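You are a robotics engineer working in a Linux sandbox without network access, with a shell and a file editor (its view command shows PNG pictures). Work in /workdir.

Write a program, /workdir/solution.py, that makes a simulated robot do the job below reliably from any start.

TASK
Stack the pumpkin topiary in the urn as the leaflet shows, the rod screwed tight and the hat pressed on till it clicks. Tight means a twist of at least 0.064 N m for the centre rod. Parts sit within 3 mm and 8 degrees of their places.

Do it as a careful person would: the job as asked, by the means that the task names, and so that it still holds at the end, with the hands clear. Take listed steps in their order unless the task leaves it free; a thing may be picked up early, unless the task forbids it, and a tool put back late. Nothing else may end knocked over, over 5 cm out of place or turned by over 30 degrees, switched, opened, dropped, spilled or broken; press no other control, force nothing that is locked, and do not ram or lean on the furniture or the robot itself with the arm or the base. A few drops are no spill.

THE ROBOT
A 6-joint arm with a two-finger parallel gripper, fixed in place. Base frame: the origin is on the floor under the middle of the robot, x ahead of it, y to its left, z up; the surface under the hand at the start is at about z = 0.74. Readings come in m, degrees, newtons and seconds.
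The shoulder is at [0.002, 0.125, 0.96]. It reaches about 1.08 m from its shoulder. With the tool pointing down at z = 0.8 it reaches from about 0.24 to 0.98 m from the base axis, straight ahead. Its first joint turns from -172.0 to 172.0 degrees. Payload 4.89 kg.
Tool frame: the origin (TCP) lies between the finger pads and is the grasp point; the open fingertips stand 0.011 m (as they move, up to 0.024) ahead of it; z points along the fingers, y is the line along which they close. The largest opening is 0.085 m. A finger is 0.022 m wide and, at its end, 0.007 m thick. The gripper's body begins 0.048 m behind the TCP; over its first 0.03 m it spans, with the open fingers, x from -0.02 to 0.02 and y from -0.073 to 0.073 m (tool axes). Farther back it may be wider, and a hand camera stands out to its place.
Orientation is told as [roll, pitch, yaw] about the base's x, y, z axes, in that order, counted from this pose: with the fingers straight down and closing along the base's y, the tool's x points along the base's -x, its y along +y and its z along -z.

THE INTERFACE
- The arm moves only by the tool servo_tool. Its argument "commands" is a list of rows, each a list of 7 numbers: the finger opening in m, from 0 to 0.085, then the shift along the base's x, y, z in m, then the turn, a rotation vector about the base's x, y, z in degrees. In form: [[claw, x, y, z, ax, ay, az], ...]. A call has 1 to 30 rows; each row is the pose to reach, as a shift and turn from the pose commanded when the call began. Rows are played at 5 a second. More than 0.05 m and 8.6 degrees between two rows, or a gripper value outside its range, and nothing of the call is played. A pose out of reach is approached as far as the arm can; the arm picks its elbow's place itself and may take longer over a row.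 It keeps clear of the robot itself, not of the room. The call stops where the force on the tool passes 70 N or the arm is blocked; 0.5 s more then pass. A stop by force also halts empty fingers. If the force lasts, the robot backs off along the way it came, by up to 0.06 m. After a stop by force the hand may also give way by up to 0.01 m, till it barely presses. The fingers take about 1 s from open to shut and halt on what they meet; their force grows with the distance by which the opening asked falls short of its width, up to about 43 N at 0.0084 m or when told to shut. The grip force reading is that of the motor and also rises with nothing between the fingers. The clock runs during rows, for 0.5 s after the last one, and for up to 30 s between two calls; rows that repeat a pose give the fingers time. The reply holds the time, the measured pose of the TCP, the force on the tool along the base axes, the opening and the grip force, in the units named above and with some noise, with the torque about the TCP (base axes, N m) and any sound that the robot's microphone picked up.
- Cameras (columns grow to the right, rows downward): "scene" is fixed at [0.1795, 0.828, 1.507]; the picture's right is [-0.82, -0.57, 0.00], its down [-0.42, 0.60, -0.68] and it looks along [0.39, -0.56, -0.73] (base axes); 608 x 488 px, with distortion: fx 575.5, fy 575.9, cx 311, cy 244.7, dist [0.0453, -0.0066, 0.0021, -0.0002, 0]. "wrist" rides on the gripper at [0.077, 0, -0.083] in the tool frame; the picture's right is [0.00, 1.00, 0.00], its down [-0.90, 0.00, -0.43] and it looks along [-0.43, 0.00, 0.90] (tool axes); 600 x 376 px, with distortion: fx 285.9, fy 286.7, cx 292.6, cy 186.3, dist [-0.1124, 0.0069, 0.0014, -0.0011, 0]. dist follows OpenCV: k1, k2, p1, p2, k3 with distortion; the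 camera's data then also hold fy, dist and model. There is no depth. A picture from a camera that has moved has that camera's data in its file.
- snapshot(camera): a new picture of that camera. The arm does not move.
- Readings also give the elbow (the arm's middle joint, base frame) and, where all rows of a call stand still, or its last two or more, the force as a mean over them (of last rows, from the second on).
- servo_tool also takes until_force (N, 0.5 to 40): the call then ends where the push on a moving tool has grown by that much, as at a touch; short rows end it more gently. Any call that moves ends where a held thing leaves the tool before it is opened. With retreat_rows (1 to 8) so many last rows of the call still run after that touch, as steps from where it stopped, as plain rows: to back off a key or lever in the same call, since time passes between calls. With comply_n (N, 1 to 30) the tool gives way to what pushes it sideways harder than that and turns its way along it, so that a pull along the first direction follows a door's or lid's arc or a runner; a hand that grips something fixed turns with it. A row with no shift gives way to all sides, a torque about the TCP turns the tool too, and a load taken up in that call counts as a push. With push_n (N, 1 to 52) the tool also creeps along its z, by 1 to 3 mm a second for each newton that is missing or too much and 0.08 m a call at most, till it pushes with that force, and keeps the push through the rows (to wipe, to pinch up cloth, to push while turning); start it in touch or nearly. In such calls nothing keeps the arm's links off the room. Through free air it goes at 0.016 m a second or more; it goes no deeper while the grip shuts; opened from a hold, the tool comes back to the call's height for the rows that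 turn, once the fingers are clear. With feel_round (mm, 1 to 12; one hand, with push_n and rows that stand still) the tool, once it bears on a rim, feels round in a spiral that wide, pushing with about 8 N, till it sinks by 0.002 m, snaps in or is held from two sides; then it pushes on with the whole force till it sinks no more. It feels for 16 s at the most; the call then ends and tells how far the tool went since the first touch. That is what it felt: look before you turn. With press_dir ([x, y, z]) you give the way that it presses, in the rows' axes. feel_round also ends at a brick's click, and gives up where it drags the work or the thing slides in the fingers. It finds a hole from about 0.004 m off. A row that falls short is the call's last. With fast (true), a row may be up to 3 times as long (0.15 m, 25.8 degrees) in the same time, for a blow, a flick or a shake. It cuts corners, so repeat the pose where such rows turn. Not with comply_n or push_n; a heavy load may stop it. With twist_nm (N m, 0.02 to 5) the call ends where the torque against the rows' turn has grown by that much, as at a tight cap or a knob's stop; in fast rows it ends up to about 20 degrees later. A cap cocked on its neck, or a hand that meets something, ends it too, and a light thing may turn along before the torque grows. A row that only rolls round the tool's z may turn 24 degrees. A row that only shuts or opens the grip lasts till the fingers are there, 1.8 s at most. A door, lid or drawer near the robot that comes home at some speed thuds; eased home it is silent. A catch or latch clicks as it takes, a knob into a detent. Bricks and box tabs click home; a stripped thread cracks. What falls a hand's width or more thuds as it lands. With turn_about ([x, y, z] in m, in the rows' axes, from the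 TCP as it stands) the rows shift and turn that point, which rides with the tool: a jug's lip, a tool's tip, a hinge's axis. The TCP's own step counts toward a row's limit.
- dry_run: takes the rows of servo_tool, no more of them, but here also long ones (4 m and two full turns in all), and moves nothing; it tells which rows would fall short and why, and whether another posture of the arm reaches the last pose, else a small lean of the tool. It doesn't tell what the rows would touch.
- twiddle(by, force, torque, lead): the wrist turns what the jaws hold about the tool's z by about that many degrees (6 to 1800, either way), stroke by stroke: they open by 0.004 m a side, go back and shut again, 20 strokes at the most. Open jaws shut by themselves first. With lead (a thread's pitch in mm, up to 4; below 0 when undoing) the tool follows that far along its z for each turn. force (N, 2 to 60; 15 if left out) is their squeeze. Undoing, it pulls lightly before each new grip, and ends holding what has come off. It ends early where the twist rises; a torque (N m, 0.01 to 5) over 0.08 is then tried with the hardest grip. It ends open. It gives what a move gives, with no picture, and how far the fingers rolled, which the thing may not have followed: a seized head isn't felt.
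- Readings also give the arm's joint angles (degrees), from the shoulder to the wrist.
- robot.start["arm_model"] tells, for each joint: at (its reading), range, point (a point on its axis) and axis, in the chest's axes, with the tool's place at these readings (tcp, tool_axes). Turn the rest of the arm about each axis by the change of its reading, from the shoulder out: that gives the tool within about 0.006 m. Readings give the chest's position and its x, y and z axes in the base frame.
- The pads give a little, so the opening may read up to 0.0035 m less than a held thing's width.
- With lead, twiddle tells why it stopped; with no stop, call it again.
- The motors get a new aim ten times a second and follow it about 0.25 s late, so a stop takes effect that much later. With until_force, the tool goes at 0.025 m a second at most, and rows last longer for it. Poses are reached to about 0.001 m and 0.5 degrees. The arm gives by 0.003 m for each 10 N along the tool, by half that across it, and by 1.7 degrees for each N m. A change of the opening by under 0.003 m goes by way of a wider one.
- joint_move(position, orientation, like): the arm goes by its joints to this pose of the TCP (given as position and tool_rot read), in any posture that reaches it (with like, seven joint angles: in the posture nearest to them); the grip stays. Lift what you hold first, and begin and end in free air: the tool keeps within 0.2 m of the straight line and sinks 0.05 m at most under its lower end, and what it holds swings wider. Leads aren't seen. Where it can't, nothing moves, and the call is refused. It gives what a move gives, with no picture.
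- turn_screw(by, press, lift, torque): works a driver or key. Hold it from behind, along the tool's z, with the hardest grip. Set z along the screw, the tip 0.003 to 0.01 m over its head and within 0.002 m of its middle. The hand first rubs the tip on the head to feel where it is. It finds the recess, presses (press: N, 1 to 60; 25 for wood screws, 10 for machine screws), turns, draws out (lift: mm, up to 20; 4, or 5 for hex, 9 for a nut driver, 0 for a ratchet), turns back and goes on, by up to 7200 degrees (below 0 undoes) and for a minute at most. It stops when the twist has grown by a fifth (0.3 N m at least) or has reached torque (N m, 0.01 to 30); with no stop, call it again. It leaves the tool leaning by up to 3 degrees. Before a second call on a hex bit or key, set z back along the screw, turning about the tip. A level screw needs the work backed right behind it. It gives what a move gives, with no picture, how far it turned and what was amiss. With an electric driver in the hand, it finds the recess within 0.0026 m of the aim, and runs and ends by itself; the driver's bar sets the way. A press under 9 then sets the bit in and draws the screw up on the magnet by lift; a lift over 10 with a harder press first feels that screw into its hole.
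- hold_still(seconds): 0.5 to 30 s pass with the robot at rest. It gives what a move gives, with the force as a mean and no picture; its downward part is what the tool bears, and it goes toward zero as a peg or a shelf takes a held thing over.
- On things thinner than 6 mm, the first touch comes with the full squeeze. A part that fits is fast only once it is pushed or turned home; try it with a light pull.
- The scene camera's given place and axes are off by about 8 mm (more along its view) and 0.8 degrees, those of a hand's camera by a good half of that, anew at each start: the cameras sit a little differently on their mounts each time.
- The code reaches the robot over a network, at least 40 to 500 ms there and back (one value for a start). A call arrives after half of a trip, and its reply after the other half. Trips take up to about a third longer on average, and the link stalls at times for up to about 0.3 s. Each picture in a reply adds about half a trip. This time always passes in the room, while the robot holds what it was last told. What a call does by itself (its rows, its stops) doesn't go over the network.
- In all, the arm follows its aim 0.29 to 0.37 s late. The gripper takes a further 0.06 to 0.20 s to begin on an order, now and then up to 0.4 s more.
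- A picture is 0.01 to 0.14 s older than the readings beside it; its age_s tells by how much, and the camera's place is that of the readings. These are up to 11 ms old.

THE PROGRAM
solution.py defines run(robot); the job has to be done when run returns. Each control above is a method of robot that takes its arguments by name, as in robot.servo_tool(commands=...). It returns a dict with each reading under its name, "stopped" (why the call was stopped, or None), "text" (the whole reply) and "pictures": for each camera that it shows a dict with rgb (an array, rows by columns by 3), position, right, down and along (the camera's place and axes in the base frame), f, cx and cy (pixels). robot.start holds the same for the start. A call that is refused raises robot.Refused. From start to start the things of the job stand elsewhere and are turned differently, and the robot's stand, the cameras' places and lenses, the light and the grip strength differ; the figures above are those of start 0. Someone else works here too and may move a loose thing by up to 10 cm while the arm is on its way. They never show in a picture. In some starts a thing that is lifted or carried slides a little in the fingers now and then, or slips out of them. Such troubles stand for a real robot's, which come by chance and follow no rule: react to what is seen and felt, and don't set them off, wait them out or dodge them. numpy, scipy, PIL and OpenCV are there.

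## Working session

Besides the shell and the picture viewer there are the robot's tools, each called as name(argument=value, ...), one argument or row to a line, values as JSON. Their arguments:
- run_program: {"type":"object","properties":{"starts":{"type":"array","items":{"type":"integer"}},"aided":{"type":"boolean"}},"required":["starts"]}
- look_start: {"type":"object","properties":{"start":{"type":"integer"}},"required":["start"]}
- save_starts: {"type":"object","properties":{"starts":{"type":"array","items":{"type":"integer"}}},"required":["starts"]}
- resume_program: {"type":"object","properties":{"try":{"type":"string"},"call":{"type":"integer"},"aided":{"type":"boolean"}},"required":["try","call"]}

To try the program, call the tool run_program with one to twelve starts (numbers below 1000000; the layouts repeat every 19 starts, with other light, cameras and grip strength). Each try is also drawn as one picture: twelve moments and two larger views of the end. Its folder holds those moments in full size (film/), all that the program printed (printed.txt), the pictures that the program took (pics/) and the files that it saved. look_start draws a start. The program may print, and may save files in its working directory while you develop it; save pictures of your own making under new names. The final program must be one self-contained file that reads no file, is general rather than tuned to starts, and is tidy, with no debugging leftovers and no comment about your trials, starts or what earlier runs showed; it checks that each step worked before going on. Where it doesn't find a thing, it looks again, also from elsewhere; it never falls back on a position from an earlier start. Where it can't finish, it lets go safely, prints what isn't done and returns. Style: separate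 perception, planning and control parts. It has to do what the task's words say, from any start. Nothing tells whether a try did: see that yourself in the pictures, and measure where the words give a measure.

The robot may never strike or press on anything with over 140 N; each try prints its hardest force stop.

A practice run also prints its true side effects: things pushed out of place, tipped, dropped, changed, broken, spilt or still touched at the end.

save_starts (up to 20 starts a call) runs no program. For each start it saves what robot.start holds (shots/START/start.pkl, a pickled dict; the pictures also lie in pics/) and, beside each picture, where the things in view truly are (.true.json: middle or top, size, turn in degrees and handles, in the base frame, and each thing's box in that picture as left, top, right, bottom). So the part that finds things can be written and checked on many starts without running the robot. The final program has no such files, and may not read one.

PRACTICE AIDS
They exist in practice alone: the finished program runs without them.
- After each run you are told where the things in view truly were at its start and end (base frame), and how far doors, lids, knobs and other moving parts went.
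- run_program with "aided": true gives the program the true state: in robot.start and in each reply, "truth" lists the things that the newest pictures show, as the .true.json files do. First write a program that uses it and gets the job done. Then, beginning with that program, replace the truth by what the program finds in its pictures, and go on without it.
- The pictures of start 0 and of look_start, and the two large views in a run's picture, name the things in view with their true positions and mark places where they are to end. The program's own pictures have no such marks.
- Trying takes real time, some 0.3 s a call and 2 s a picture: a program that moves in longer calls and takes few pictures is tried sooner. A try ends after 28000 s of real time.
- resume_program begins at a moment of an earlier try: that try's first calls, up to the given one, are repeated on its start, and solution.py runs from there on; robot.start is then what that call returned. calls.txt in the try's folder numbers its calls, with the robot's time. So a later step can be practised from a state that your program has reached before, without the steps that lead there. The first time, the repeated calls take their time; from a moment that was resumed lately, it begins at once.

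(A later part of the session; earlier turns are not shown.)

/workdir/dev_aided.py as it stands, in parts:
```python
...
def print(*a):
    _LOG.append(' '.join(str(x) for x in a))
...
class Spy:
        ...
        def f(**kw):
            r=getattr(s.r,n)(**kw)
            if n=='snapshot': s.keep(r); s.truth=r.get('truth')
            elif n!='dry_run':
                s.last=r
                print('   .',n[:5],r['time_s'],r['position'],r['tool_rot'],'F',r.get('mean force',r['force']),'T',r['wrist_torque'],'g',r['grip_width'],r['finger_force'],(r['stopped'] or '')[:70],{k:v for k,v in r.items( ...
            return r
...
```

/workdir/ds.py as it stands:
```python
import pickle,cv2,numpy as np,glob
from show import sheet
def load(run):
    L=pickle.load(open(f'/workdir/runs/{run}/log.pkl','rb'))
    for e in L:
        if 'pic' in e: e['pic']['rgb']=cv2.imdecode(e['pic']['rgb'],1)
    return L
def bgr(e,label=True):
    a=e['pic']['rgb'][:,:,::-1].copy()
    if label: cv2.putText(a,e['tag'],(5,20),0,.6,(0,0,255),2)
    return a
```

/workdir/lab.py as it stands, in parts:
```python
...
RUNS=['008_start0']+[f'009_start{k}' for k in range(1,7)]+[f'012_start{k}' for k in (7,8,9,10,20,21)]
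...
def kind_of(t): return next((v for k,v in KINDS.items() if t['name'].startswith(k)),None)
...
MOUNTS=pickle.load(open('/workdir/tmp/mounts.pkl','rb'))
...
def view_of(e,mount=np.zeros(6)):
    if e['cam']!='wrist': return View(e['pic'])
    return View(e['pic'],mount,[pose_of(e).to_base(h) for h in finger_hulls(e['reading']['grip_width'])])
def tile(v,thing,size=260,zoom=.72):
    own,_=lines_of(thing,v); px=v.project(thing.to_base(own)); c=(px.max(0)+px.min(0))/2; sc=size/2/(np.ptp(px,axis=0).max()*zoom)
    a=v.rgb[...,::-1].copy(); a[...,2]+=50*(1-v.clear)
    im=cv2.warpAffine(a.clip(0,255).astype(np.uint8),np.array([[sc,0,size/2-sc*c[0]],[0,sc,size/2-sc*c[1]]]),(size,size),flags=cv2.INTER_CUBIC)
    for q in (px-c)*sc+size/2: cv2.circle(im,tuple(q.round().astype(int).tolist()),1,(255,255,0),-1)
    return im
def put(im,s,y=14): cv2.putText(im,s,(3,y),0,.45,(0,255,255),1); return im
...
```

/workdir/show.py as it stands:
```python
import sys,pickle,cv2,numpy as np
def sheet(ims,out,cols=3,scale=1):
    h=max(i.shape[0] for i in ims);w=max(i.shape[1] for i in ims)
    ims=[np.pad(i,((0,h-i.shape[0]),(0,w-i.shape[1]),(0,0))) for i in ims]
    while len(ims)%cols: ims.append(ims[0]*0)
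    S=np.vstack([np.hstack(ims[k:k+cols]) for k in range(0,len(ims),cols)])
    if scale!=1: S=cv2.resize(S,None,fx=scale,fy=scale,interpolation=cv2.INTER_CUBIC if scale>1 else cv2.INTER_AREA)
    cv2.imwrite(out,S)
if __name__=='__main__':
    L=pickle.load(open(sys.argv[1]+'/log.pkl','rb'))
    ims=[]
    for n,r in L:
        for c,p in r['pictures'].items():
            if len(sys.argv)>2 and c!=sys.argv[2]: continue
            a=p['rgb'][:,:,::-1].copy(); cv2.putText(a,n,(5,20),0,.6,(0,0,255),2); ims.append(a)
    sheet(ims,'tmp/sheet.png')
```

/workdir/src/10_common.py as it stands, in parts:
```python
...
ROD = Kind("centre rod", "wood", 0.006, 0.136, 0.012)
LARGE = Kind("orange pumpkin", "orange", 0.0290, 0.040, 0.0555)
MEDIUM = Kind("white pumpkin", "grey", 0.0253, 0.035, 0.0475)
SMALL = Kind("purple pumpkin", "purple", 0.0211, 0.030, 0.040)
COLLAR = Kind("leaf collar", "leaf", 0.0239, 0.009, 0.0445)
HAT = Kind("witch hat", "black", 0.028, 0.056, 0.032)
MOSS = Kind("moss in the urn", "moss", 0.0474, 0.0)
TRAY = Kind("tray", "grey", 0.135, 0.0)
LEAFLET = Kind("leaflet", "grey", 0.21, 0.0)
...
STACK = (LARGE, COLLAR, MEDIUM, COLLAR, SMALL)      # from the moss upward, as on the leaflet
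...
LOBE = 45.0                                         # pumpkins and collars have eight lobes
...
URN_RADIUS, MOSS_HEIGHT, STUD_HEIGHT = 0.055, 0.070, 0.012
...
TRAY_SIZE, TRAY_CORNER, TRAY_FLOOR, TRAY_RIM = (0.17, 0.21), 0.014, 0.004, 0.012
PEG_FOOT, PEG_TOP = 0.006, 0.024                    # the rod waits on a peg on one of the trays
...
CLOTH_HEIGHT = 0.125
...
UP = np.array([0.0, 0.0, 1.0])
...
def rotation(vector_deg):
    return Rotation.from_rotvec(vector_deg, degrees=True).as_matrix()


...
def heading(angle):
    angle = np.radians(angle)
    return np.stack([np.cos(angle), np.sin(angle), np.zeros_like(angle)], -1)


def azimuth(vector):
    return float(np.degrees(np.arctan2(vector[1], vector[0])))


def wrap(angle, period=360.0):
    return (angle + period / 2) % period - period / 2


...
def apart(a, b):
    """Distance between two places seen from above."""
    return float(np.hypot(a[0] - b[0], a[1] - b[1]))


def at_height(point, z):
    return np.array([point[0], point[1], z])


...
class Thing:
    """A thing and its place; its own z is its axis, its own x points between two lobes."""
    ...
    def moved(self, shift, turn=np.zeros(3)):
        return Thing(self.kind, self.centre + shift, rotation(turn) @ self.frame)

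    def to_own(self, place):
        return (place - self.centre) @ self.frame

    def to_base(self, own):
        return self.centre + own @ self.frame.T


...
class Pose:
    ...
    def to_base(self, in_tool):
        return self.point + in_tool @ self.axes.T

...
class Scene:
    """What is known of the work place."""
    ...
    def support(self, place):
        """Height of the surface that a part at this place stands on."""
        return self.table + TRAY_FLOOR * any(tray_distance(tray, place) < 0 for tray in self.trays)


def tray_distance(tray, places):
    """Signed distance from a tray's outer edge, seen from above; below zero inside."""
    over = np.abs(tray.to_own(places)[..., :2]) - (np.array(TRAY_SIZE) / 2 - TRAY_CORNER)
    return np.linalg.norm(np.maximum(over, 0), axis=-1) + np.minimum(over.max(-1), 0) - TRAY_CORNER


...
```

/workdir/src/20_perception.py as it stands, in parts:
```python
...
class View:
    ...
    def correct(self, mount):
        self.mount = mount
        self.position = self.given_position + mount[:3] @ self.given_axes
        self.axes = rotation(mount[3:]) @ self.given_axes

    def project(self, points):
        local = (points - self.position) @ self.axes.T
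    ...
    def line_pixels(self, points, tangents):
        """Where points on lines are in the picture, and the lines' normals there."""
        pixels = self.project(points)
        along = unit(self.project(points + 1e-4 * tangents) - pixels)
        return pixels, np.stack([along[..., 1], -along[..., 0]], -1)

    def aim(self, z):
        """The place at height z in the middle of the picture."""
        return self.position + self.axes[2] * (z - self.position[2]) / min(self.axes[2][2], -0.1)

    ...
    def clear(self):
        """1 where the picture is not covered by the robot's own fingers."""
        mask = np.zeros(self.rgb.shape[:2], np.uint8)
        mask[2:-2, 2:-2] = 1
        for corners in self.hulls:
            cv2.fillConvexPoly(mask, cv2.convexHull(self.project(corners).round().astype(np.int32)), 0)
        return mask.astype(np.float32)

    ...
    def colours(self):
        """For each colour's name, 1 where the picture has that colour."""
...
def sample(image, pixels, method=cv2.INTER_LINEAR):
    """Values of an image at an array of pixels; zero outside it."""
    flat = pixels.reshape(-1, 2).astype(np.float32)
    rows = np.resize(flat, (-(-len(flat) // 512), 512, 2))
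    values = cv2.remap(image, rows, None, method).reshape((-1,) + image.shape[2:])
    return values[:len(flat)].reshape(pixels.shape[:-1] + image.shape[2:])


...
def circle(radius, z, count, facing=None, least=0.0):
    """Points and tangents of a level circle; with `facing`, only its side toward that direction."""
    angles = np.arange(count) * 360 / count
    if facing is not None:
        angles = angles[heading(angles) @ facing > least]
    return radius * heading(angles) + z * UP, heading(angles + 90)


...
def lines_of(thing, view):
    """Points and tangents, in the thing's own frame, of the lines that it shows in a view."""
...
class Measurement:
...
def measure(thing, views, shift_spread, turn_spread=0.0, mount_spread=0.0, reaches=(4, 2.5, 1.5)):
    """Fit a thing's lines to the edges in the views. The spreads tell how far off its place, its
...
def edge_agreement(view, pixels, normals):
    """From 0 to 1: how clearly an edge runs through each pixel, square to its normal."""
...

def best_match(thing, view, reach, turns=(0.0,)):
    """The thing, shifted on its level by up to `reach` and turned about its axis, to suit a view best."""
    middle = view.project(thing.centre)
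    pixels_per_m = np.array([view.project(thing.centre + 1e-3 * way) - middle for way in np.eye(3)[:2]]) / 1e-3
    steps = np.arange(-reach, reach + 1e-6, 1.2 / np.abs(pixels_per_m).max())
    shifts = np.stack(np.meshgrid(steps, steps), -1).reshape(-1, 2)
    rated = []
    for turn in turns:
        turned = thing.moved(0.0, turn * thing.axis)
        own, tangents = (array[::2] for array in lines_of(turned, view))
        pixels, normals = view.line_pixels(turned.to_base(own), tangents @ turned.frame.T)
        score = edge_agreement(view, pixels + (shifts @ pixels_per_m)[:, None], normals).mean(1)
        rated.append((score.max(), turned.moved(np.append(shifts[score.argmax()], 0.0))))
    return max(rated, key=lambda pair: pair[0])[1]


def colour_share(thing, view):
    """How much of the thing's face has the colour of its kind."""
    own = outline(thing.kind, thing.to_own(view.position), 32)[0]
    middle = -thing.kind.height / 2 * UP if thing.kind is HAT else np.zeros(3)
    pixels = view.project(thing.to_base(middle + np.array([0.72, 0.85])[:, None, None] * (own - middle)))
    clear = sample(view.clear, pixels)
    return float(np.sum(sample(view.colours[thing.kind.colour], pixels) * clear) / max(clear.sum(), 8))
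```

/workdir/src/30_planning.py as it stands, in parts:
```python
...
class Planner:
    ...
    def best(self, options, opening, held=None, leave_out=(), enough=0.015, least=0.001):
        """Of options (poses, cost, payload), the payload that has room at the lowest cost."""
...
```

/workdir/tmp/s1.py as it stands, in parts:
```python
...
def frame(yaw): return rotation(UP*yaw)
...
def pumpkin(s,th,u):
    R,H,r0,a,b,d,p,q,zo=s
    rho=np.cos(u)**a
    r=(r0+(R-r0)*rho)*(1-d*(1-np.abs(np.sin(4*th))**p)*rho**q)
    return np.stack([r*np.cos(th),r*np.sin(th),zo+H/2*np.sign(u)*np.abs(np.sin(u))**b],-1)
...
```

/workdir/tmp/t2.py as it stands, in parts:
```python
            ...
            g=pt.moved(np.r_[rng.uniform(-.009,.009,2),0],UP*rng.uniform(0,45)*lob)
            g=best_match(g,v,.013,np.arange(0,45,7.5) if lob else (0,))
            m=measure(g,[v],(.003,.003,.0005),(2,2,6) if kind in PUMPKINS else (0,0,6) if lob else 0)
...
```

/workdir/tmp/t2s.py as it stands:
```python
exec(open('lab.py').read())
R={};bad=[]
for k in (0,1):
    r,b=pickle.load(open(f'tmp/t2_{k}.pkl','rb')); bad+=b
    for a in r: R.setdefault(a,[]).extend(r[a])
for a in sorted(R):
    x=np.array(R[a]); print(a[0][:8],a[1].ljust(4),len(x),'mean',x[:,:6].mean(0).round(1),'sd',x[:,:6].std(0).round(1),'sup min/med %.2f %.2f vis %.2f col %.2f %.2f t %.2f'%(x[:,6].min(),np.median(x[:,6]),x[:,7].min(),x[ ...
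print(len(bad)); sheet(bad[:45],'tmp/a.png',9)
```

View /workdir/tmp/a.png

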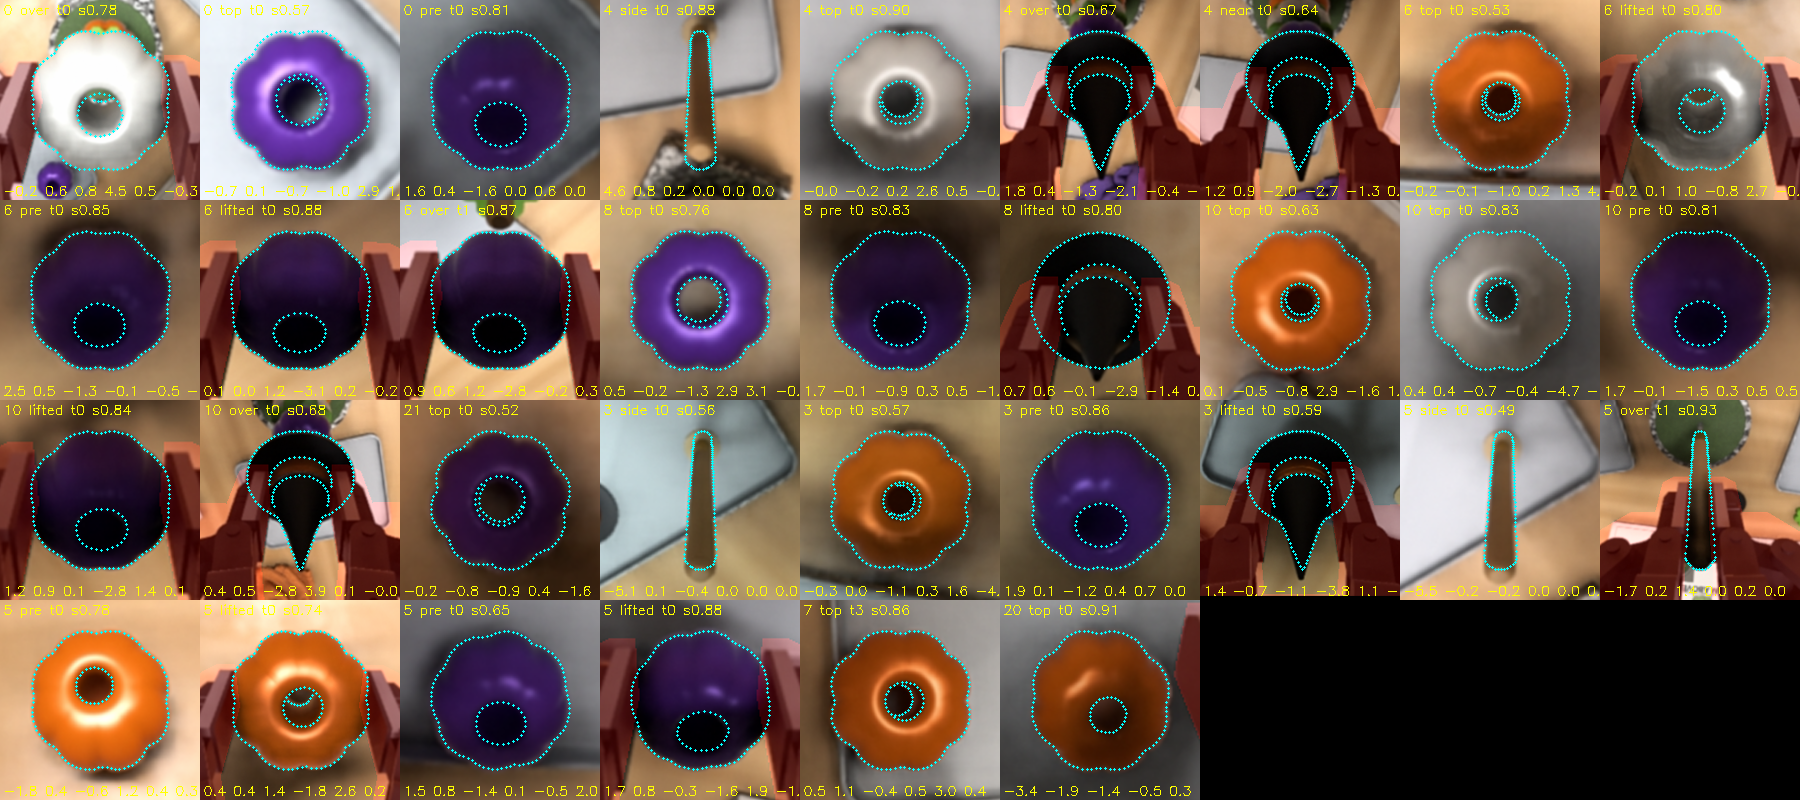

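```bash
cd /workdir
cat > src/21_finding.py <<'EOF'


# ---- Finding things on the table --------------------------------------------


class TopView:
    """Pictures laid out as a map of a square piece of one level."""

    def __init__(self, views, middle, reach, cell):
        self.views, self.cell = views, cell
        steps = np.arange(-reach, reach, cell)
        self.places = middle + np.stack([*np.meshgrid(steps, steps), np.zeros((len(steps),) * 2)], -1)
        self.pixels = [view.project(self.places) for view in views]
        self.clear = [sample(view.clear, pixels) for view, pixels in zip(views, self.pixels)]

    def kernel_places(self, reach):
        steps = self.cell * np.arange(-int(reach / self.cell), int(reach / self.cell) + 1)
        return np.stack([*np.meshgrid(steps, steps), np.zeros((len(steps),) * 2)], -1)

    @cached_property
    def seen(self):
        return np.sum(self.clear, 0)

    def total(self, colour):
        """In how many of the views each place has this colour."""
        return np.sum([sample(view.colours[colour], pixels) * clear
                       for view, pixels, clear in zip(self.views, self.pixels, self.clear)], 0)

    def mean(self, total, kernel):
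        """Mean under a kernel round each place; it fades where little of the kernel was seen."""
        kernel = (kernel / kernel.sum()).astype(np.float32)
        return smear(total, kernel) / np.maximum(smear(self.seen, kernel), 0.7)

    def colour_between(self, colour, inner, outer):
        radii = np.linalg.norm(self.kernel_places(outer), axis=-1)
        return self.mean(self.total(colour), (radii >= inner) & (radii <= outer))

    def roundness(self, radius):
        """How well a circle of this radius round each place follows edges."""
        around = self.kernel_places(radius + 0.006)
        ring = np.exp(-0.5 * ((np.linalg.norm(around, axis=-1) - radius) / 0.0015) ** 2)
        twice = 2 * np.arctan2(around[..., 1], around[..., 0])
        ring /= ring.sum()
        total = 0.0
        for view, pixels, clear in zip(self.views, self.pixels, self.clear):
            tone = sample(view.tone, pixels) * np.float32([1.0, 2.0, 2.0])
            dx, dy = (cv2.Sobel(tone, cv2.CV_32F, k, 1 - k, scale=1 / 4) for k in (1, 0))
            weight = cv2.erode(clear, np.ones((3, 3))) / ((dx * dx + dy * dy).sum(-1) + 0.1 ** 2)
            total += smear((dx * dx - dy * dy).sum(-1) * weight, ring * np.cos(twice))
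            total += smear((2 * dx * dy).sum(-1) * weight, ring * np.sin(twice))
        return total / np.maximum(smear(self.seen, ring), 0.8)

    def peaks(self, score, spacing, least):
        """(score, place) of the local maxima, the best first."""
        size = 2 * int(spacing / self.cell) + 1
        found = np.argwhere((score == ndimage.maximum_filter(score, size)) & (score > least))
        return sorted(((float(score[r, c]), self.places[r, c]) for r, c in found), key=lambda peak: -peak[0])


def smear(image, kernel):
    return cv2.filter2D(image.astype(np.float32), -1, kernel.astype(np.float32), borderType=cv2.BORDER_CONSTANT)


def find_moss(views, near, reach=0.6):
    """The green disc in the urn, on the level of `near`, or None. A stack may hide its middle."""
    top = TopView(views, near, reach, 0.003)
    score = top.colour_between("moss", 0.031, 0.043) - top.colour_between("moss", 0.054, 0.066)
    peaks = top.peaks(cv2.GaussianBlur(score, (0, 0), 1.0), 0.05, 0.55)
    return Thing(MOSS, peaks[0][1]) if peaks else None


def best_template(top, kind, inside, outside, yaws, allowed):
    """Where a template is most grey inside and least so outside: (score, thing)."""
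    around, grey, rated = top.kernel_places(kind.radius + 0.04), top.total("grey"), []
    for yaw in yaws:
        own = around @ rotation(yaw * UP)
        score = (top.mean(grey, inside(own)) + top.mean(top.seen - grey, outside(own)) - 1) * allowed(top.places, yaw)
        place = np.unravel_index(score.argmax(), score.shape)
        rated.append((score[place], Thing(kind, top.places[place], rotation(yaw * UP))))
    return max(rated, key=lambda pair: pair[0])


def find_leaflet(views, scene):
    """The lower edge of the leaflet, which stands behind the urn and faces it."""
    def paper(own):
        return (own[..., 0] > 0.002) & (own[..., 0] < 0.035) & (np.abs(own[..., 1]) < LEAFLET.radius - 0.01)

    def table(own):
        return (np.abs(own[..., 0] + 0.012) < 0.01) & (np.abs(own[..., 1]) < LEAFLET.radius) | \
               (np.abs(own[..., 0]) < 0.02) & (np.abs(np.abs(own[..., 1]) - LEAFLET.radius - 0.025) < 0.012)

    def behind_urn(places, yaw):
        return (np.abs((places - scene.moss) @ heading(yaw) - 0.23) < 0.17) & \
               (np.abs((places - scene.moss) @ heading(yaw + 90)) < 0.2)

    top = TopView(views, at_height(scene.moss, scene.table), 0.62, 0.005)
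    score, leaflet = best_template(top, LEAFLET, paper, table, azimuth(scene.moss) + np.arange(-90, 91, 3), behind_urn)
    return leaflet if score > 0.5 else None


def behind_leaflet(scene, places):
    if scene.leaflet is None:
        return np.zeros(places.shape[:-1], bool)
    own = scene.leaflet.to_own(places)
    return (own[..., 0] > -0.005) & (np.abs(own[..., 1]) < LEAFLET.radius + 0.4 * own[..., 0])


def find_trays(views, scene):
    def band(low, high):
        return lambda own: np.abs(tray_distance(Thing(TRAY, np.zeros(3)), own) - (low + high) / 2) < (high - low) / 2

    top = TopView(views, at_height(scene.moss, scene.table + TRAY_RIM), 0.5, 0.004)
    free, trays = ~behind_leaflet(scene, top.places), []
    for _ in range(2):
        score, tray = best_template(top, TRAY, band(-0.025, -0.002), band(0.002, 0.016), np.arange(0, 180, 3),
                                    lambda places, yaw: free)
        if score > 0.5:
            trays.append(tray)
            free = free & (tray_distance(tray, top.places) > 0.07)
    return trays


def find_heaps(views, scene):
    """Heaps of cloth: patches of orange or purple that are much larger than any pumpkin."""
    top = TopView(views, at_height(scene.moss, scene.table + 0.03), 0.7, 0.005)
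    heaps = []
    for colour in ("orange", "purple"):
        cloth = (top.total(colour) > 0.5 * np.maximum(top.seen, 1)) & ~behind_leaflet(scene, top.places)
        cloth = ndimage.binary_fill_holes(ndimage.binary_closing(cloth, iterations=2))
        depth = ndimage.distance_transform_edt(cloth) * top.cell
        labels, count = ndimage.label(depth > 0.012)
        for label in range(1, count + 1):
            if depth[labels == label].max() > 0.04:
                (x, y), radius = cv2.minEnclosingCircle(top.places[labels == label][:, :2].astype(np.float32))
                heaps += [(x, y, radius, scene.table + CLOTH_HEIGHT / 2), (x, y, radius / 2, scene.table + CLOTH_HEIGHT)]
    return heaps


def find_parts(kind, views, scene, near, reach):
    """(score, part) for each place near `near` where a part of this kind seems to stand, the best first."""
    level, radius = {ROD: (PEG_FOOT, 0.012), HAT: (0.005, HAT.radius)}.get(kind, (kind.height / 2 + 0.003, kind.radius - 0.001))
    top = TopView(views, at_height(near, scene.table + level), reach, 0.002)
    colour = top.colour_between(kind.colour, 0.4 * radius, 0.8 * radius)
    if kind is HAT:
        colour = np.minimum(1.0, 1.5 * colour + 4 * np.minimum(top.colour_between("orange", 0.0, 0.8 * radius), 0.1)) \
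            * (top.colour_between("orange", 0.0, 0.8 * radius) < 0.6) * (top.colour_between("purple", 0.0, 0.8 * radius) < 0.3)
    elif kind is MEDIUM:
        colour = (0.5 + 0.5 * colour) * np.clip(1 - 2 * sum(top.colour_between(name, 0.0, 0.8 * radius) for name in
                                                            ("orange", "purple", "leaf", "moss", "black")), 0, 1)
    elif kind is ROD:
        colour *= np.minimum(1.0, 2 * top.colour_between("grey", 1.2 * radius, 2 * radius))
    else:
        colour = np.clip(colour - top.colour_between(kind.colour, 1.35 * radius, 1.7 * radius), 0, 1)
    free = ~behind_leaflet(scene, top.places) & (np.linalg.norm((top.places - scene.moss)[..., :2], axis=-1) > URN_RADIUS + 0.01)
    score = top.roundness(radius) * colour * free
    found = []
    for value, place in top.peaks(score, 0.02, 0.05):
        foot = scene.table + PEG_FOOT if kind is ROD else scene.support(place)
        found.append((value, Thing(kind, at_height(place, foot + kind.height / 2))))
    return found
EOF
cat > tmp/t3.py <<'EOF'
exec(open('lab.py').read())
ims=[]
for run in RUNS[int(sys.argv[1])::2]:
    L=load(run); T={}
    for e in L[:11]:
        for t in e['truth']: T.setdefault((t['name'],round(t['centre'][0]/.02) if 'collar' in t['name'] else 0,round(t['centre'][1]/.02) if 'collar' in t['name'] else 0),t)
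    T=list(T.values()); t0=time.time()
    S=view_of(L[0]); V=[view_of(e) for e in L if e['tag']=='survey' and e['cam']=='wrist']; del L
    sc=Scene(); m=find_moss([S],S.aim(.81)); u=np.array([t for t in T if 'urn' in t['name']][0]['centre'])
    out=f"{run} scene moss {apart(m.centre,u)*1e3:.0f}"
    m=find_moss(V,m.centre,.15); r=measure(m,V,(.01,.01,.001),0,(.004,.004,.008,.4,.4,.4),(6,3,1.5)); sc.moss=r.thing.centre
    out+=f" wrist {apart(sc.moss,u)*1e3:.1f} s{r.support:.2f} mount err {((V[0].mount-MOUNTS[run][:6])*[1e3,1e3,1e3,1,1,1]).round(1)}"
    lf=find_leaflet(V+[S],sc); r=measure(lf,V,(.005,.01,0),(0,0,2),0,(6,3,1.5)); sc.leaflet=r.thing
    for t in T:
        if 'leaflet' in t['name']: out+=f" leaflet {((r.thing.to_own(np.array(t['centre']))[:2]-(t['size'][1]/2,0))*1e3).round(1)} {wrap(r.thing.yaw-t['yaw']-90):.1f} s{r.support:.2f}"
    for tr in find_trays(V,sc):
        r=measure(tr,V,(.005,.005,0),(0,0,2),0,(5,2.5,1.5)); sc.trays.append(r.thing)
        t=min([t for t in T if 'tray' in t['name']],key=lambda t:apart(t['centre'],tr.centre))
        out+=f" tray {apart(t['centre'],r.thing.centre)*1e3:.1f} {wrap(r.thing.yaw-t['yaw'],180):.1f} s{r.support:.2f}"
    sc.heaps=find_heaps(V+[S],sc); out+=f" heaps {[round(h[2],3) for h in sc.heaps[::2]]}\n    "
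    top=TopView(V,at_height(sc.moss,.75),.6,.002); im=(sum(sample(v.rgb,p)*c[...,None] for v,p,c in zip(V,top.pixels,top.clear))/np.maximum(top.seen,1)[...,None])[...,::-1].astype(np.uint8).copy()
    pix=lambda p:tuple(((p-top.places[0,0])[:2]/.002).round().astype(int).tolist())
    for th in sc.trays+[sc.leaflet]:
        for q in th.to_base(lines_of(th,V[0])[0]): cv2.circle(im,pix(q),1,(0,0,255),-1)
    for h in sc.heaps: cv2.circle(im,pix(np.array([*h[:2],0])),int(h[2]/.002),(0,255,255),1)
    for kind in (ROD,LARGE,MEDIUM,SMALL,COLLAR,HAT):
        c=find_parts(kind,V,sc,sc.moss,.45); tt=[t['centre'] for t in T if kind_of(t) is kind]
        good=[(s,min(apart(p.centre,x) for x in tt)) for s,p in c]
        out+=f"{kind.name[:6]} {' '.join('%.2f(%.0f)'%(s,d*1e3) for s,d in good if d<.012)} | {max([s for s,d in good if d>=.012],default=0):.2f};  "
        for s,p in c[:1+(kind is COLLAR)]: cv2.circle(im,pix(p.centre),int(max(kind.radius,.012)/.002),(255,255,0),1)
    print(out,'t %.1f'%(time.time()-t0),flush=True); ims.append(im)
sheet(ims,f'tmp/t3_{sys.argv[1]}.png',4,.75)
EOF
export OMP_NUM_THREADS=1; python3 tmp/t3.py 0 > tmp/o0.txt & python3 tmp/t3.py 1; wait; cat tmp/o0.txt
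```

```text
009_start1 scene moss 9 wrist 3.5 s0.99 mount err [ 2.4  2.6  0.9  0.1  0.  -0. ] leaflet [-7.8 12.1] -0.1 s0.90 tray 2.7 0.0 s0.82 tray 3.4 0.2 s0.97 heaps [0.147, 0.094]
    centre 0.64(3) | 0.23;  orange 0.86(5) | 0.16;  white  0.72(5) | 0.47;  purple 0.92(5) | 0.33;  leaf c 0.77(4) 0.74(2) | 0.00;  witch  0.86(2) | 0.36;   t 4.2
009_start3 scene moss 7 wrist 3.8 s0.98 mount err [0.4 4.  0.9 0.  0.  0. ] leaflet [-8.3 -0.3] 0.2 s0.96 tray 3.5 0.1 s0.90 tray 2.7 -0.1 s0.81 heaps [0.119, 0.112]
    centre 0.60(5) | 0.24;  orange 0.87(4) | 0.18;  white  0.67(3) | 0.38;  purple 0.91(5) | 0.18;  leaf c 0.75(3) 0.70(3) | 0.00;  witch  0.83(4) | 0.32;   t 4.2
009_start5 scene moss 12 wrist 5.7 s0.99 mount err [-0.4 -3.1 -1.8 -0.1 -0.1  0. ] leaflet [0.8 1.8] -0.4 s0.93 tray 6.1 -0.1 s0.71 tray 5.7 0.3 s0.91 heaps [0.1, 0.103]
    centre 0.60(6) | 0.27;  orange 0.77(7) | 0.13;  white  0.47(4) | 0.37;  purple 0.93(4) | 0.17;  leaf c 0.76(7) 0.55(8) | 0.00;  witch  0.81(6) | 0.33;   t 4.1
012_start7 scene moss 13 wrist 2.7 s0.97 mount err [ 2.4  3.1  1.3 -0.   0.1 -0.1] leaflet [-3.9 -1.8] -0.2 s0.62 tray 2.6 -0.1 s0.96 tray 3.6 0.5 s0.94 heaps [0.093, 0.102]
    centre 0.57(3) | 0.18;  orange 0.73(3) | 0.12;  white  0.59(4) | 0.31;  purple 0.91(3) | 0.14;  leaf c 0.69(3) 0.68(2) | 0.00;  witch  0.68(4) | 0.11;   t 4.1
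012_start9 scene moss 6 wrist 3.8 s0.99 mount err [ 0.2 -1.7 -1.9 -0.5 -0.1 -0.1] leaflet [-0.6  2.5] -0.3 s0.94 tray 3.9 0.4 s0.85 tray 3.8 -0.2 s0.81 heaps [0.108, 0.102]
    centre 0.64(3) | 0.15;  orange 0.80(5) | 0.22;  white  0.75(2) | 0.33;  purple 0.93(4) | 0.16;  leaf c 0.78(3) 0.72(3) | 0.00;  witch  0.83(6) | 0.23;   t 4.1
012_start20 scene moss 6 wrist 1.9 s0.98 mount err [-1.2  0.2  1.1  0.3 -0.1  0. ] leaflet [-8.4  1.7] -0.2 s0.97 tray 1.2 0.0 s0.75 tray 1.5 0.2 s0.91 heaps [0.122, 0.097]
    centre 0.55(4) | 0.22;  orange 0.86(3) | 0.19;  white  0.71(5) | 0.44;  purple 0.91(5) | 0.45;  leaf c 0.76(2) 0.73(2) | 0.00;  witch  0.83(1) | 0.36;   t 4.0
008_start0 scene moss 5 wrist 4.7 s0.99 mount err [-4.9  1.9  0.1 -0.   0.   0.2] leaflet [-6.1  4.5] 0.5 s0.94 tray 5.4 0.6 s0.97 tray 5.0 0.1 s0.91 heaps [0.138, 0.111]
    centre 0.63(5) | 0.18;  orange 0.76(4) | 0.12;  white  0.44(6) | 0.36;  purple 0.89(6) | 0.15;  leaf c 0.76(6) 0.75(4) | 0.00;  witch  0.85(6) | 0.19;   t 4.1
009_start2 scene moss 20 wrist 3.9 s0.99 mount err [-1.3 -0.5 -1.2 -0.5  0.   0.1] leaflet [-1.7  3.4] 0.1 s0.93 tray 4.4 0.4 s0.84 tray 4.1 0.1 s0.85 heaps [0.115, 0.102]
    centre 0.56(4) | 0.18;  orange 0.82(5) | 0.11;  white  0.77(2) | 0.39;  purple 0.88(5) | 0.21;  leaf c 0.78(6) 0.75(3) | 0.00;  witch  0.87(3) | 0.30;   t 4.1
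009_start4 scene moss 17 wrist 2.3 s0.99 mount err [ 0.3 -4.6 -0.9  0.2 -0.1 -0. ] leaflet [-3.7 -5.2] -0.3 s0.47 tray 2.1 -0.1 s0.77 tray 3.3 -0.1 s0.88 heaps [0.108, 0.079]
    centre 0.55(4) | 0.18;  orange 0.79(3) | 0.10;  white  0.41(4) | 0.39;  purple 0.90(3) | 0.33;  leaf c 0.75(3) 0.73(2) | 0.00;  witch  0.83(3) | 0.07;   t 4.1
009_start6 scene moss 13 wrist 3.2 s1.00 mount err [-0.8 -1.  -0.3 -0.1  0.1  0.1] leaflet [-1.5  2.9] -0.3 s0.92 tray 3.3 -0.0 s0.89 tray 3.1 -0.3 s0.91 heaps [0.115, 0.116]
    centre 0.61(4) | 0.16;  orange 0.79(3) | 0.11;  white  0.69(2) | 0.32;  purple 0.93(5) | 0.20;  leaf c 0.71(3) 0.69(3) | 0.00;  witch  0.77(3) | 0.13;   t 4.1
012_start8 scene moss 5 wrist 2.2 s0.95 mount err [-2.   0.3 -0.5 -0.2  0.   0.1] leaflet [-2.3 -2.4] 0.0 s0.92 tray 2.5 0.2 s0.93 tray 2.9 0.1 s0.80 heaps [0.101, 0.099]
    centre 0.65(3) | 0.14;  orange 0.91(1) | 0.18;  white  0.46(4) | 0.31;  purple 0.93(4) | 0.28;  leaf c 0.71(3) 0.71(3) | 0.00;  witch  0.80(4) | 0.20;   t 4.1
012_start10 scene moss 8 wrist 6.0 s0.86 mount err [-1.6 -3.   3.9  0.3 -1.1 -0. ] leaflet [ 1.1 -7.6] -0.5 s0.89 tray 6.9 -0.0 s0.70 tray 11.5 0.1 s0.39 heaps [0.171, 0.102]
    centre 0.61(7) | 0.14;  orange 0.73(8) | 0.14;  white  0.42(8) | 0.33;  purple 0.92(6) | 0.10;  leaf c 0.75(9) 0.75(6) | 0.00;  witch  0.75(8) | 0.35;   t 4.0
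012_start21 scene moss 5 wrist 7.1 s0.96 mount err [ 4.4  5.1  2.4 -0.2 -0.1 -0.2] leaflet [-11.  -18.1] -0.1 s0.87 tray 7.6 0.2 s0.99 tray 7.3 -0.0 s0.95 heaps [0.106, 0.097]
    centre 0.60(7) | 0.25;  orange 0.82(8) | 0.11;  white  0.46(9) | 0.37;  purple 0.83(6) | 0.13;  leaf c 0.68(6) 0.68(8) | 0.00;  witch  0.85(9) | 0.29;   t 4.1
```

View /workdir/tmp/t3_0.png

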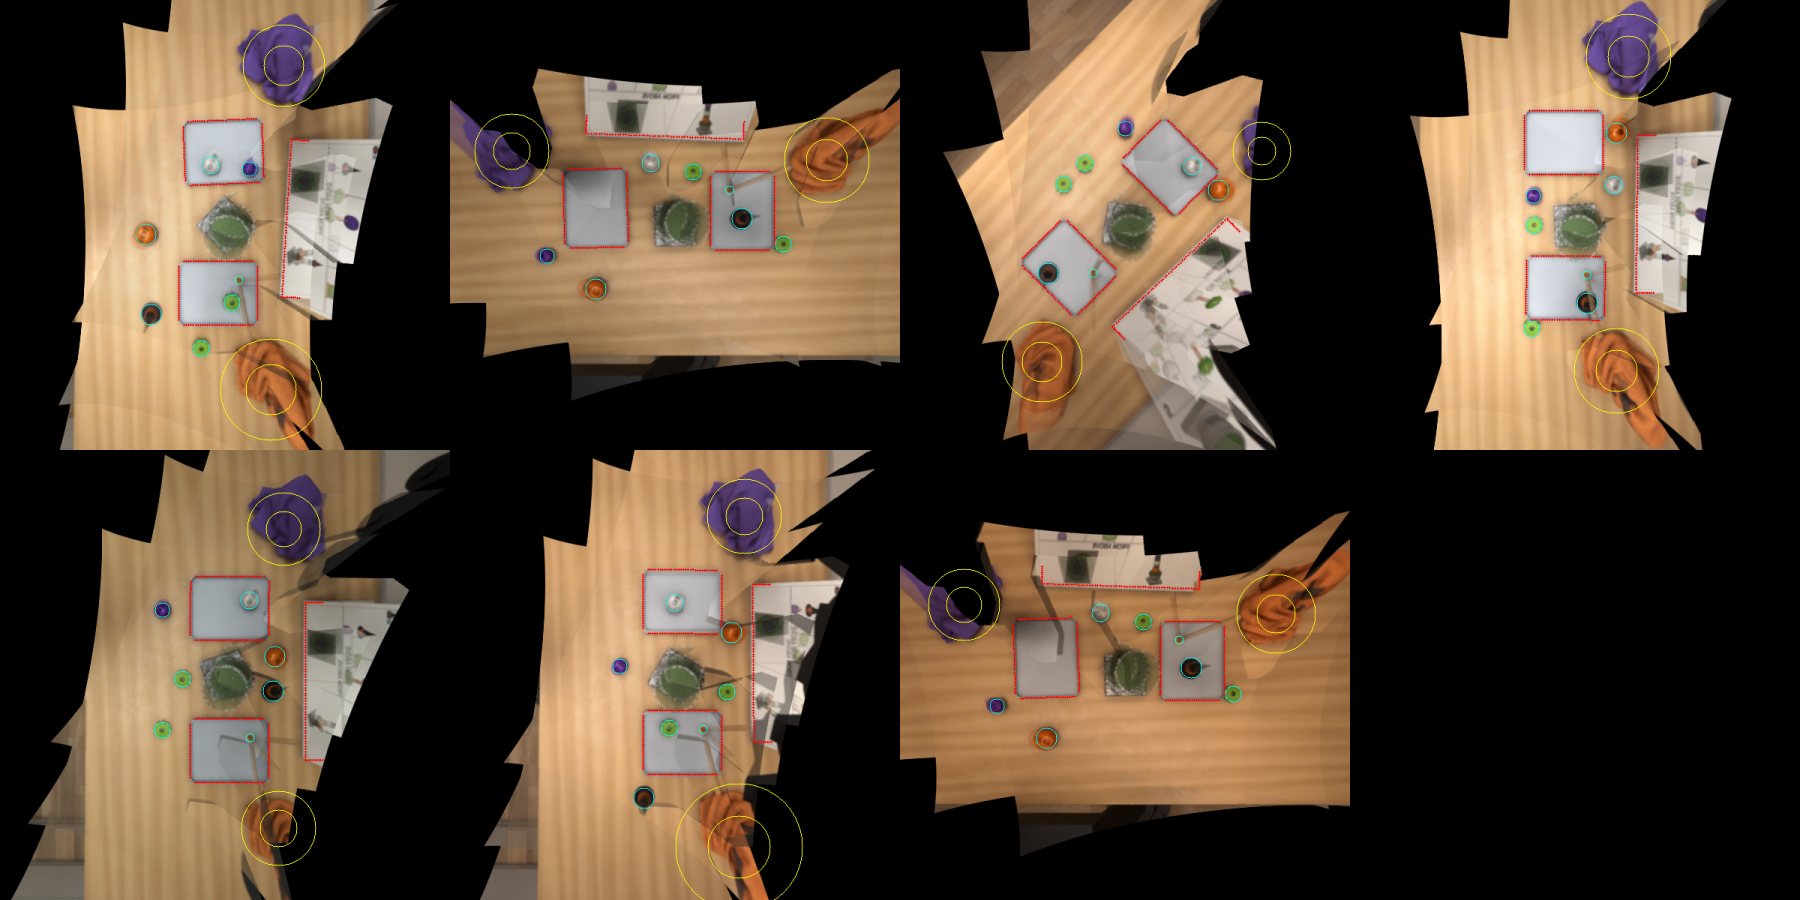

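```bash
cd /workdir && python3 - <<'EOF'
s=open('src/20_perception.py').read()
s=s.replace('''        self.axes = rotation(mount[3:]) @ self.given_axes
''','''        self.axes = rotation(mount[3:]) @ self.given_axes
        vars(self).pop("clear", None)
''')
s=s.replace('''        mask = np.zeros(self.rgb.shape[:2], np.uint8)
        mask[2:-2, 2:-2] = 1
''','''        mask = np.pad(np.ones(np.subtract(self.rgb.shape[:2], 4), np.uint8), 2)
''')
open('src/20_perception.py','w').write(s)
s=open('src/21_finding.py').read()
s=s.replace('''self.clear = [sample(view.clear, pixels) for view, pixels in zip(views, self.pixels)]''','''self.clear = [sample(cv2.erode(view.clear, np.ones((FINGER_MARGIN_PX,) * 2)), pixels)
                      for view, pixels in zip(views, self.pixels)]''')
s=s.replace('''

class TopView:''','''
FINGER_MARGIN_PX = 15


class TopView:''',1)
s+='''

def in_sight(thing, view):
    """How much of the thing's outline is in the picture and not behind the fingers."""
    own = lines_of(thing, view)[0]
    return float(sample(view.clear, view.project(thing.to_base(own))).mean())


def confirm(part, views, reach):
    """Measure a standing part that is within `reach` of its place, in those views that show it best."""
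    shown = sorted((view for view in views if in_sight(part, view) > 0.8),
                   key=lambda view: np.linalg.norm(view.position - part.centre))[:2]
    if not shown:
        return Measurement(part, 0.0, 0.0)
    lobed = part.kind in STACK
    part = best_match(part, shown, reach, np.arange(0, LOBE, LOBE / 6) if lobed else (0.0,))
    return measure(part, shown, (0.003, 0.003, 0.0), (0.0, 0.0, 6.0 * lobed))
'''
open('src/21_finding.py','w').write(s)
s=open('src/20_perception.py').read()
a=s.index('def best_match'); b=s.index('def colour_share')
s=s[:a]+'''def best_match(thing, views, reach, turns=(0.0,)):
    """The thing, shifted on its level by up to `reach` and turned about its axis, to suit the views best."""
    scales = [(view.project(thing.centre + 1e-3 * np.eye(3)[:2]) - view.project(thing.centre)) / 1e-3 for view in views]
    steps = np.arange(-reach, reach + 1e-6, 1.2 / np.abs(scales).max())
    shifts = np.stack(np.meshgrid(steps, steps, [0.0]), -1).reshape(-1, 3)
    rated = []
    for turn in turns:
        turned, score = thing.moved(0.0, turn * thing.axis), 0.0
        for view in views:
            own, tangents = (array[::2] for array in lines_of(turned, view))
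            normals = view.line_pixels(turned.to_base(own), tangents @ turned.frame.T)[1]
            score += edge_agreement(view, view.project(turned.to_base(own) + shifts[:, None]), normals).mean(1)
        rated.append((score.max(), turned.moved(shifts[score.argmax()])))
    return max(rated, key=lambda pair: pair[0])[1]


'''+s[b:]
open('src/20_perception.py','w').write(s)
EOF
sed -i 's/best_match(g,v,/best_match(g,[v],/g' tmp/t2.py
cat > tmp/t4.py <<'EOF'
exec(open('lab.py').read())
ims=[]
for run in RUNS[int(sys.argv[1])::2]:
    L=load(run); T=[t for e in L[:11] for t in e['truth']]; t0=time.time()
    S=view_of(L[0]); V=[view_of(e,MOUNTS[run][:6]) for e in L if e['tag']=='survey' and e['cam']=='wrist']; C=[view_of(e,MOUNTS[run][:6]) for e in L if e['tag']=='calib']; del L
    sc=Scene(); sc.moss=MOUNTS[run][6:9]
    lf=find_leaflet(V+[S],sc); r=measure(lf,V+C,(.005,.01,0),(0,0,2),0,(6,3,1.5)); sc.leaflet=r.thing; out=run[9:]
    for t in [t for t in T if 'leaflet' in t['name']][:1]: out+=f" leaflet {((r.thing.to_own(np.array(t['centre']))[:2]-(t['size'][1]/2,0))*1e3).round(1)} s{r.support:.2f}"
    for tr in find_trays(V,sc):
        r=measure(tr,V+C,(.005,.005,0),(0,0,2),0,(5,2.5,1.5)); sc.trays.append(r.thing)
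        t=min([t for t in T if 'tray' in t['name']],key=lambda t:apart(t['centre'],tr.centre))
        out+=f" tray {apart(t['centre'],r.thing.centre)*1e3:.1f} {wrap(r.thing.yaw-t['yaw'],180):.1f} s{r.support:.2f}"
    out+='\n    '
    for kind in (ROD,LARGE,MEDIUM,SMALL,COLLAR,HAT):
        c=find_parts(kind,V,sc,sc.moss,.45); tt=[t['centre'] for t in T if kind_of(t) is kind]; out+=kind.name[:3]
        for s,p in c[:3 if kind in(MEDIUM,COLLAR) else 2]:
            m=confirm(p,V,.006); d=min(apart(m.thing.centre,x) for x in tt)
            out+=' %.2f/%.2f(%s)'%(s,m.support,'%.1f'%(d*1e3) if d<.02 else 'X')
            if d>.02 and (s>.3 or m.support>.5):
                v=min([v for v in V if in_sight(p,v)>.8] or V,key=lambda v:np.linalg.norm(v.position-p.centre)); ims.append(put(tile(v,m.thing,150,1.1),f'{kind.name[:3]} {s:.2f} {m.support:.2f}'))
        out+='; '
    print(out,flush=True)
sheet(ims,f'tmp/t3_{sys.argv[1]}.png',12)
EOF
export OMP_NUM_THREADS=1; python3 tmp/t4.py 0 > tmp/o0.txt & python3 tmp/t4.py 1; wait; cat tmp/o0.txt;python3 -c "
from ds import *
sheet([cv2.imread(f'tmp/t3_{k}.png') for k in '01'],'tmp/b.png',1)"
```

```text
1 leaflet [-4.9  1.2] s0.76 tray 0.7 0.0 s0.71 tray 1.0 0.1 s0.70
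    cen 0.56/1.00(0.8) 0.23/0.00(X); ora 0.85/0.81(0.2) 0.19/0.34(X); whi 0.73/0.61(0.8) 0.41/0.30(X) 0.36/0.19(X); pur 0.91/0.93(0.5) 0.26/0.41(X); lea 0.77/0.97(0.8) 0.74/0.98(0.8); wit 0.82/0.98(1.1) 0.36/0.49(X); 
3 leaflet [-3.5 -0. ] s0.50 tray 0.9 0.1 s0.78 tray 1.1 -0.1 s0.72
    cen 0.60/1.00(0.2) 0.24/0.00(X); ora 0.85/0.94(1.2) 0.15/0.54(X); whi 0.69/0.71(0.7) 0.39/0.21(X) 0.34/0.37(X); pur 0.90/0.92(1.3) 0.17/0.49(X); lea 0.75/0.99(1.2) 0.71/0.95(1.2); wit 0.83/0.99(1.2) 0.32/0.37(X); 
5 leaflet [-3.6  4.6] s0.74 tray 1.2 0.0 s0.66 tray 0.9 0.2 s0.85
    cen 0.60/0.97(1.1) 0.18/0.00(X); ora 0.77/0.62(1.6) 0.15/0.39(X); whi 0.46/0.71(1.1) 0.42/0.35(X) 0.36/0.28(X); pur 0.94/0.71(0.2) 0.32/0.44(X); lea 0.76/0.87(1.4) 0.46/0.82(1.1); wit 0.85/0.95(1.2) 0.28/0.00(X); 
7 leaflet [-1.7  3.9] s0.58 tray 0.9 0.2 s0.84 tray 1.1 0.6 s0.88
    cen 0.56/0.96(0.7) 0.26/0.00(X); ora 0.74/0.67(0.6) 0.09/0.40(X); whi 0.56/0.82(1.9) 0.31/0.26(X) 0.28/0.20(X); pur 0.91/0.70(1.5) 0.13/0.45(X); lea 0.69/0.96(1.5) 0.68/0.90(0.9); wit 0.69/0.90(0.7) 0.34/0.29(X); 
9 leaflet [-4.9 -2.5] s0.42 tray 1.7 0.3 s0.74 tray 1.2 -0.0 s0.72
    cen 0.63/0.89(1.7) 0.14/0.15(X); ora 0.80/0.50(0.9) 0.22/0.38(X); whi 0.73/0.65(2.8) 0.33/0.28(X) 0.32/0.23(X); pur 0.92/0.61(1.9) 0.17/0.38(X); lea 0.78/0.83(2.6) 0.72/0.91(2.1); wit 0.84/0.87(3.2) 0.08/0.38(X); 
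20 leaflet [-5.8  1.4] s0.80 tray 0.6 -0.0 s0.80 tray 0.7 -0.1 s0.75
    cen 0.52/0.00(1.6) 0.26/0.57(X); ora 0.84/0.78(0.4) 0.18/0.32(X); whi 0.71/0.62(1.5) 0.49/0.23(X) 0.37/0.35(X); pur 0.91/0.88(0.1) 0.28/0.42(X); lea 0.77/0.96(0.6) 0.76/0.97(0.5); wit 0.82/0.98(0.9) 0.36/0.50(X); 
0 leaflet [-3.2 -3.2] s0.72 tray 0.5 0.4 s0.87 tray 0.6 0.2 s0.73
    cen 0.62/0.96(0.6) 0.18/0.38(X); ora 0.76/0.60(0.9) 0.10/0.36(X); whi 0.45/0.85(0.5) 0.37/0.26(X) 0.30/0.24(X); pur 0.85/0.83(0.6) 0.14/0.28(X); lea 0.75/0.89(0.6) 0.74/0.95(0.9); wit 0.85/0.87(0.6) 0.09/0.21(X); 
2 leaflet [-6.9  2.2] s0.58 tray 1.4 0.4 s0.63 tray 1.0 -0.0 s0.62
    cen 0.60/0.90(1.4) 0.16/0.00(X); ora 0.81/0.65(1.4) 0.15/0.35(X); whi 0.75/0.67(2.6) 0.42/0.26(X) 0.42/0.32(X); pur 0.92/0.69(2.4) 0.12/0.30(X); lea 0.78/0.96(2.7) 0.76/0.85(1.8); wit 0.88/0.93(2.1) 0.31/0.53(X); 
4 leaflet [-4.1  3.3] s0.47 tray 0.8 0.1 s0.84 tray 0.2 -0.0 s0.81
    cen 0.54/0.86(0.7) 0.16/0.00(X); ora 0.80/0.81(1.8) 0.11/0.30(X); whi 0.42/0.76(0.6) 0.39/0.26(X) 0.39/0.24(X); pur 0.87/0.67(1.0) 0.27/0.43(X); lea 0.75/0.89(0.8) 0.73/0.89(0.7); wit 0.83/0.89(0.6) 0.08/0.00(X); 
6 leaflet [-3.2 -2.3] s0.67 tray 0.7 -0.1 s0.92 tray 0.2 -0.3 s0.74
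    cen 0.61/0.92(1.0) 0.22/0.26(X); ora 0.91/0.81(0.3) 0.14/0.59(X); whi 0.69/0.70(0.4) 0.34/0.35(X) 0.30/0.25(X); pur 0.93/0.59(0.8) 0.20/0.31(X); lea 0.69/0.81(0.3) 0.68/0.96(0.1); wit 0.76/0.85(0.3) 0.22/0.49(X); 
8 leaflet [-3.5 -4.5] s0.72 tray 0.6 0.1 s0.86 tray 1.3 0.1 s0.68
    cen 0.68/0.95(1.0) 0.15/0.35(X); ora 0.90/0.87(1.1) 0.16/0.36(X); whi 0.45/0.88(0.0) 0.38/0.31(X) 0.34/0.33(X); pur 0.92/0.68(0.7) 0.28/0.33(X); lea 0.71/0.89(0.4) 0.71/0.95(0.8); wit 0.83/0.96(0.6) 0.11/0.00(X); 
10 leaflet [-2.7 -5.8] s0.63 tray 1.0 -0.1 s0.92 tray 1.0 0.0 s0.83
    cen 0.60/0.96(0.9) 0.12/0.18(X); ora 0.88/0.81(1.0) 0.17/0.44(X); whi 0.44/0.78(1.1) 0.39/0.28(X) 0.32/0.33(X); pur 0.94/0.74(1.6) 0.17/0.42(X); lea 0.75/0.97(1.6) 0.75/0.87(0.9); wit 0.87/0.96(0.7) 0.21/0.00(X); 
21 leaflet [-8.4 -3.5] s0.61 tray 1.7 0.4 s0.88 tray 0.7 0.1 s0.78
    cen 0.54/0.94(1.2) 0.22/0.00(X); ora 0.81/0.77(1.6) 0.14/0.47(X); whi 0.77/0.70(2.8) 0.42/0.21(X) 0.39/0.35(X); pur 0.87/0.79(2.7) 0.14/0.38(X); lea 0.71/0.98(2.5) 0.68/0.87(1.6); wit 0.87/0.96(2.0) 0.30/0.56(X); 
```

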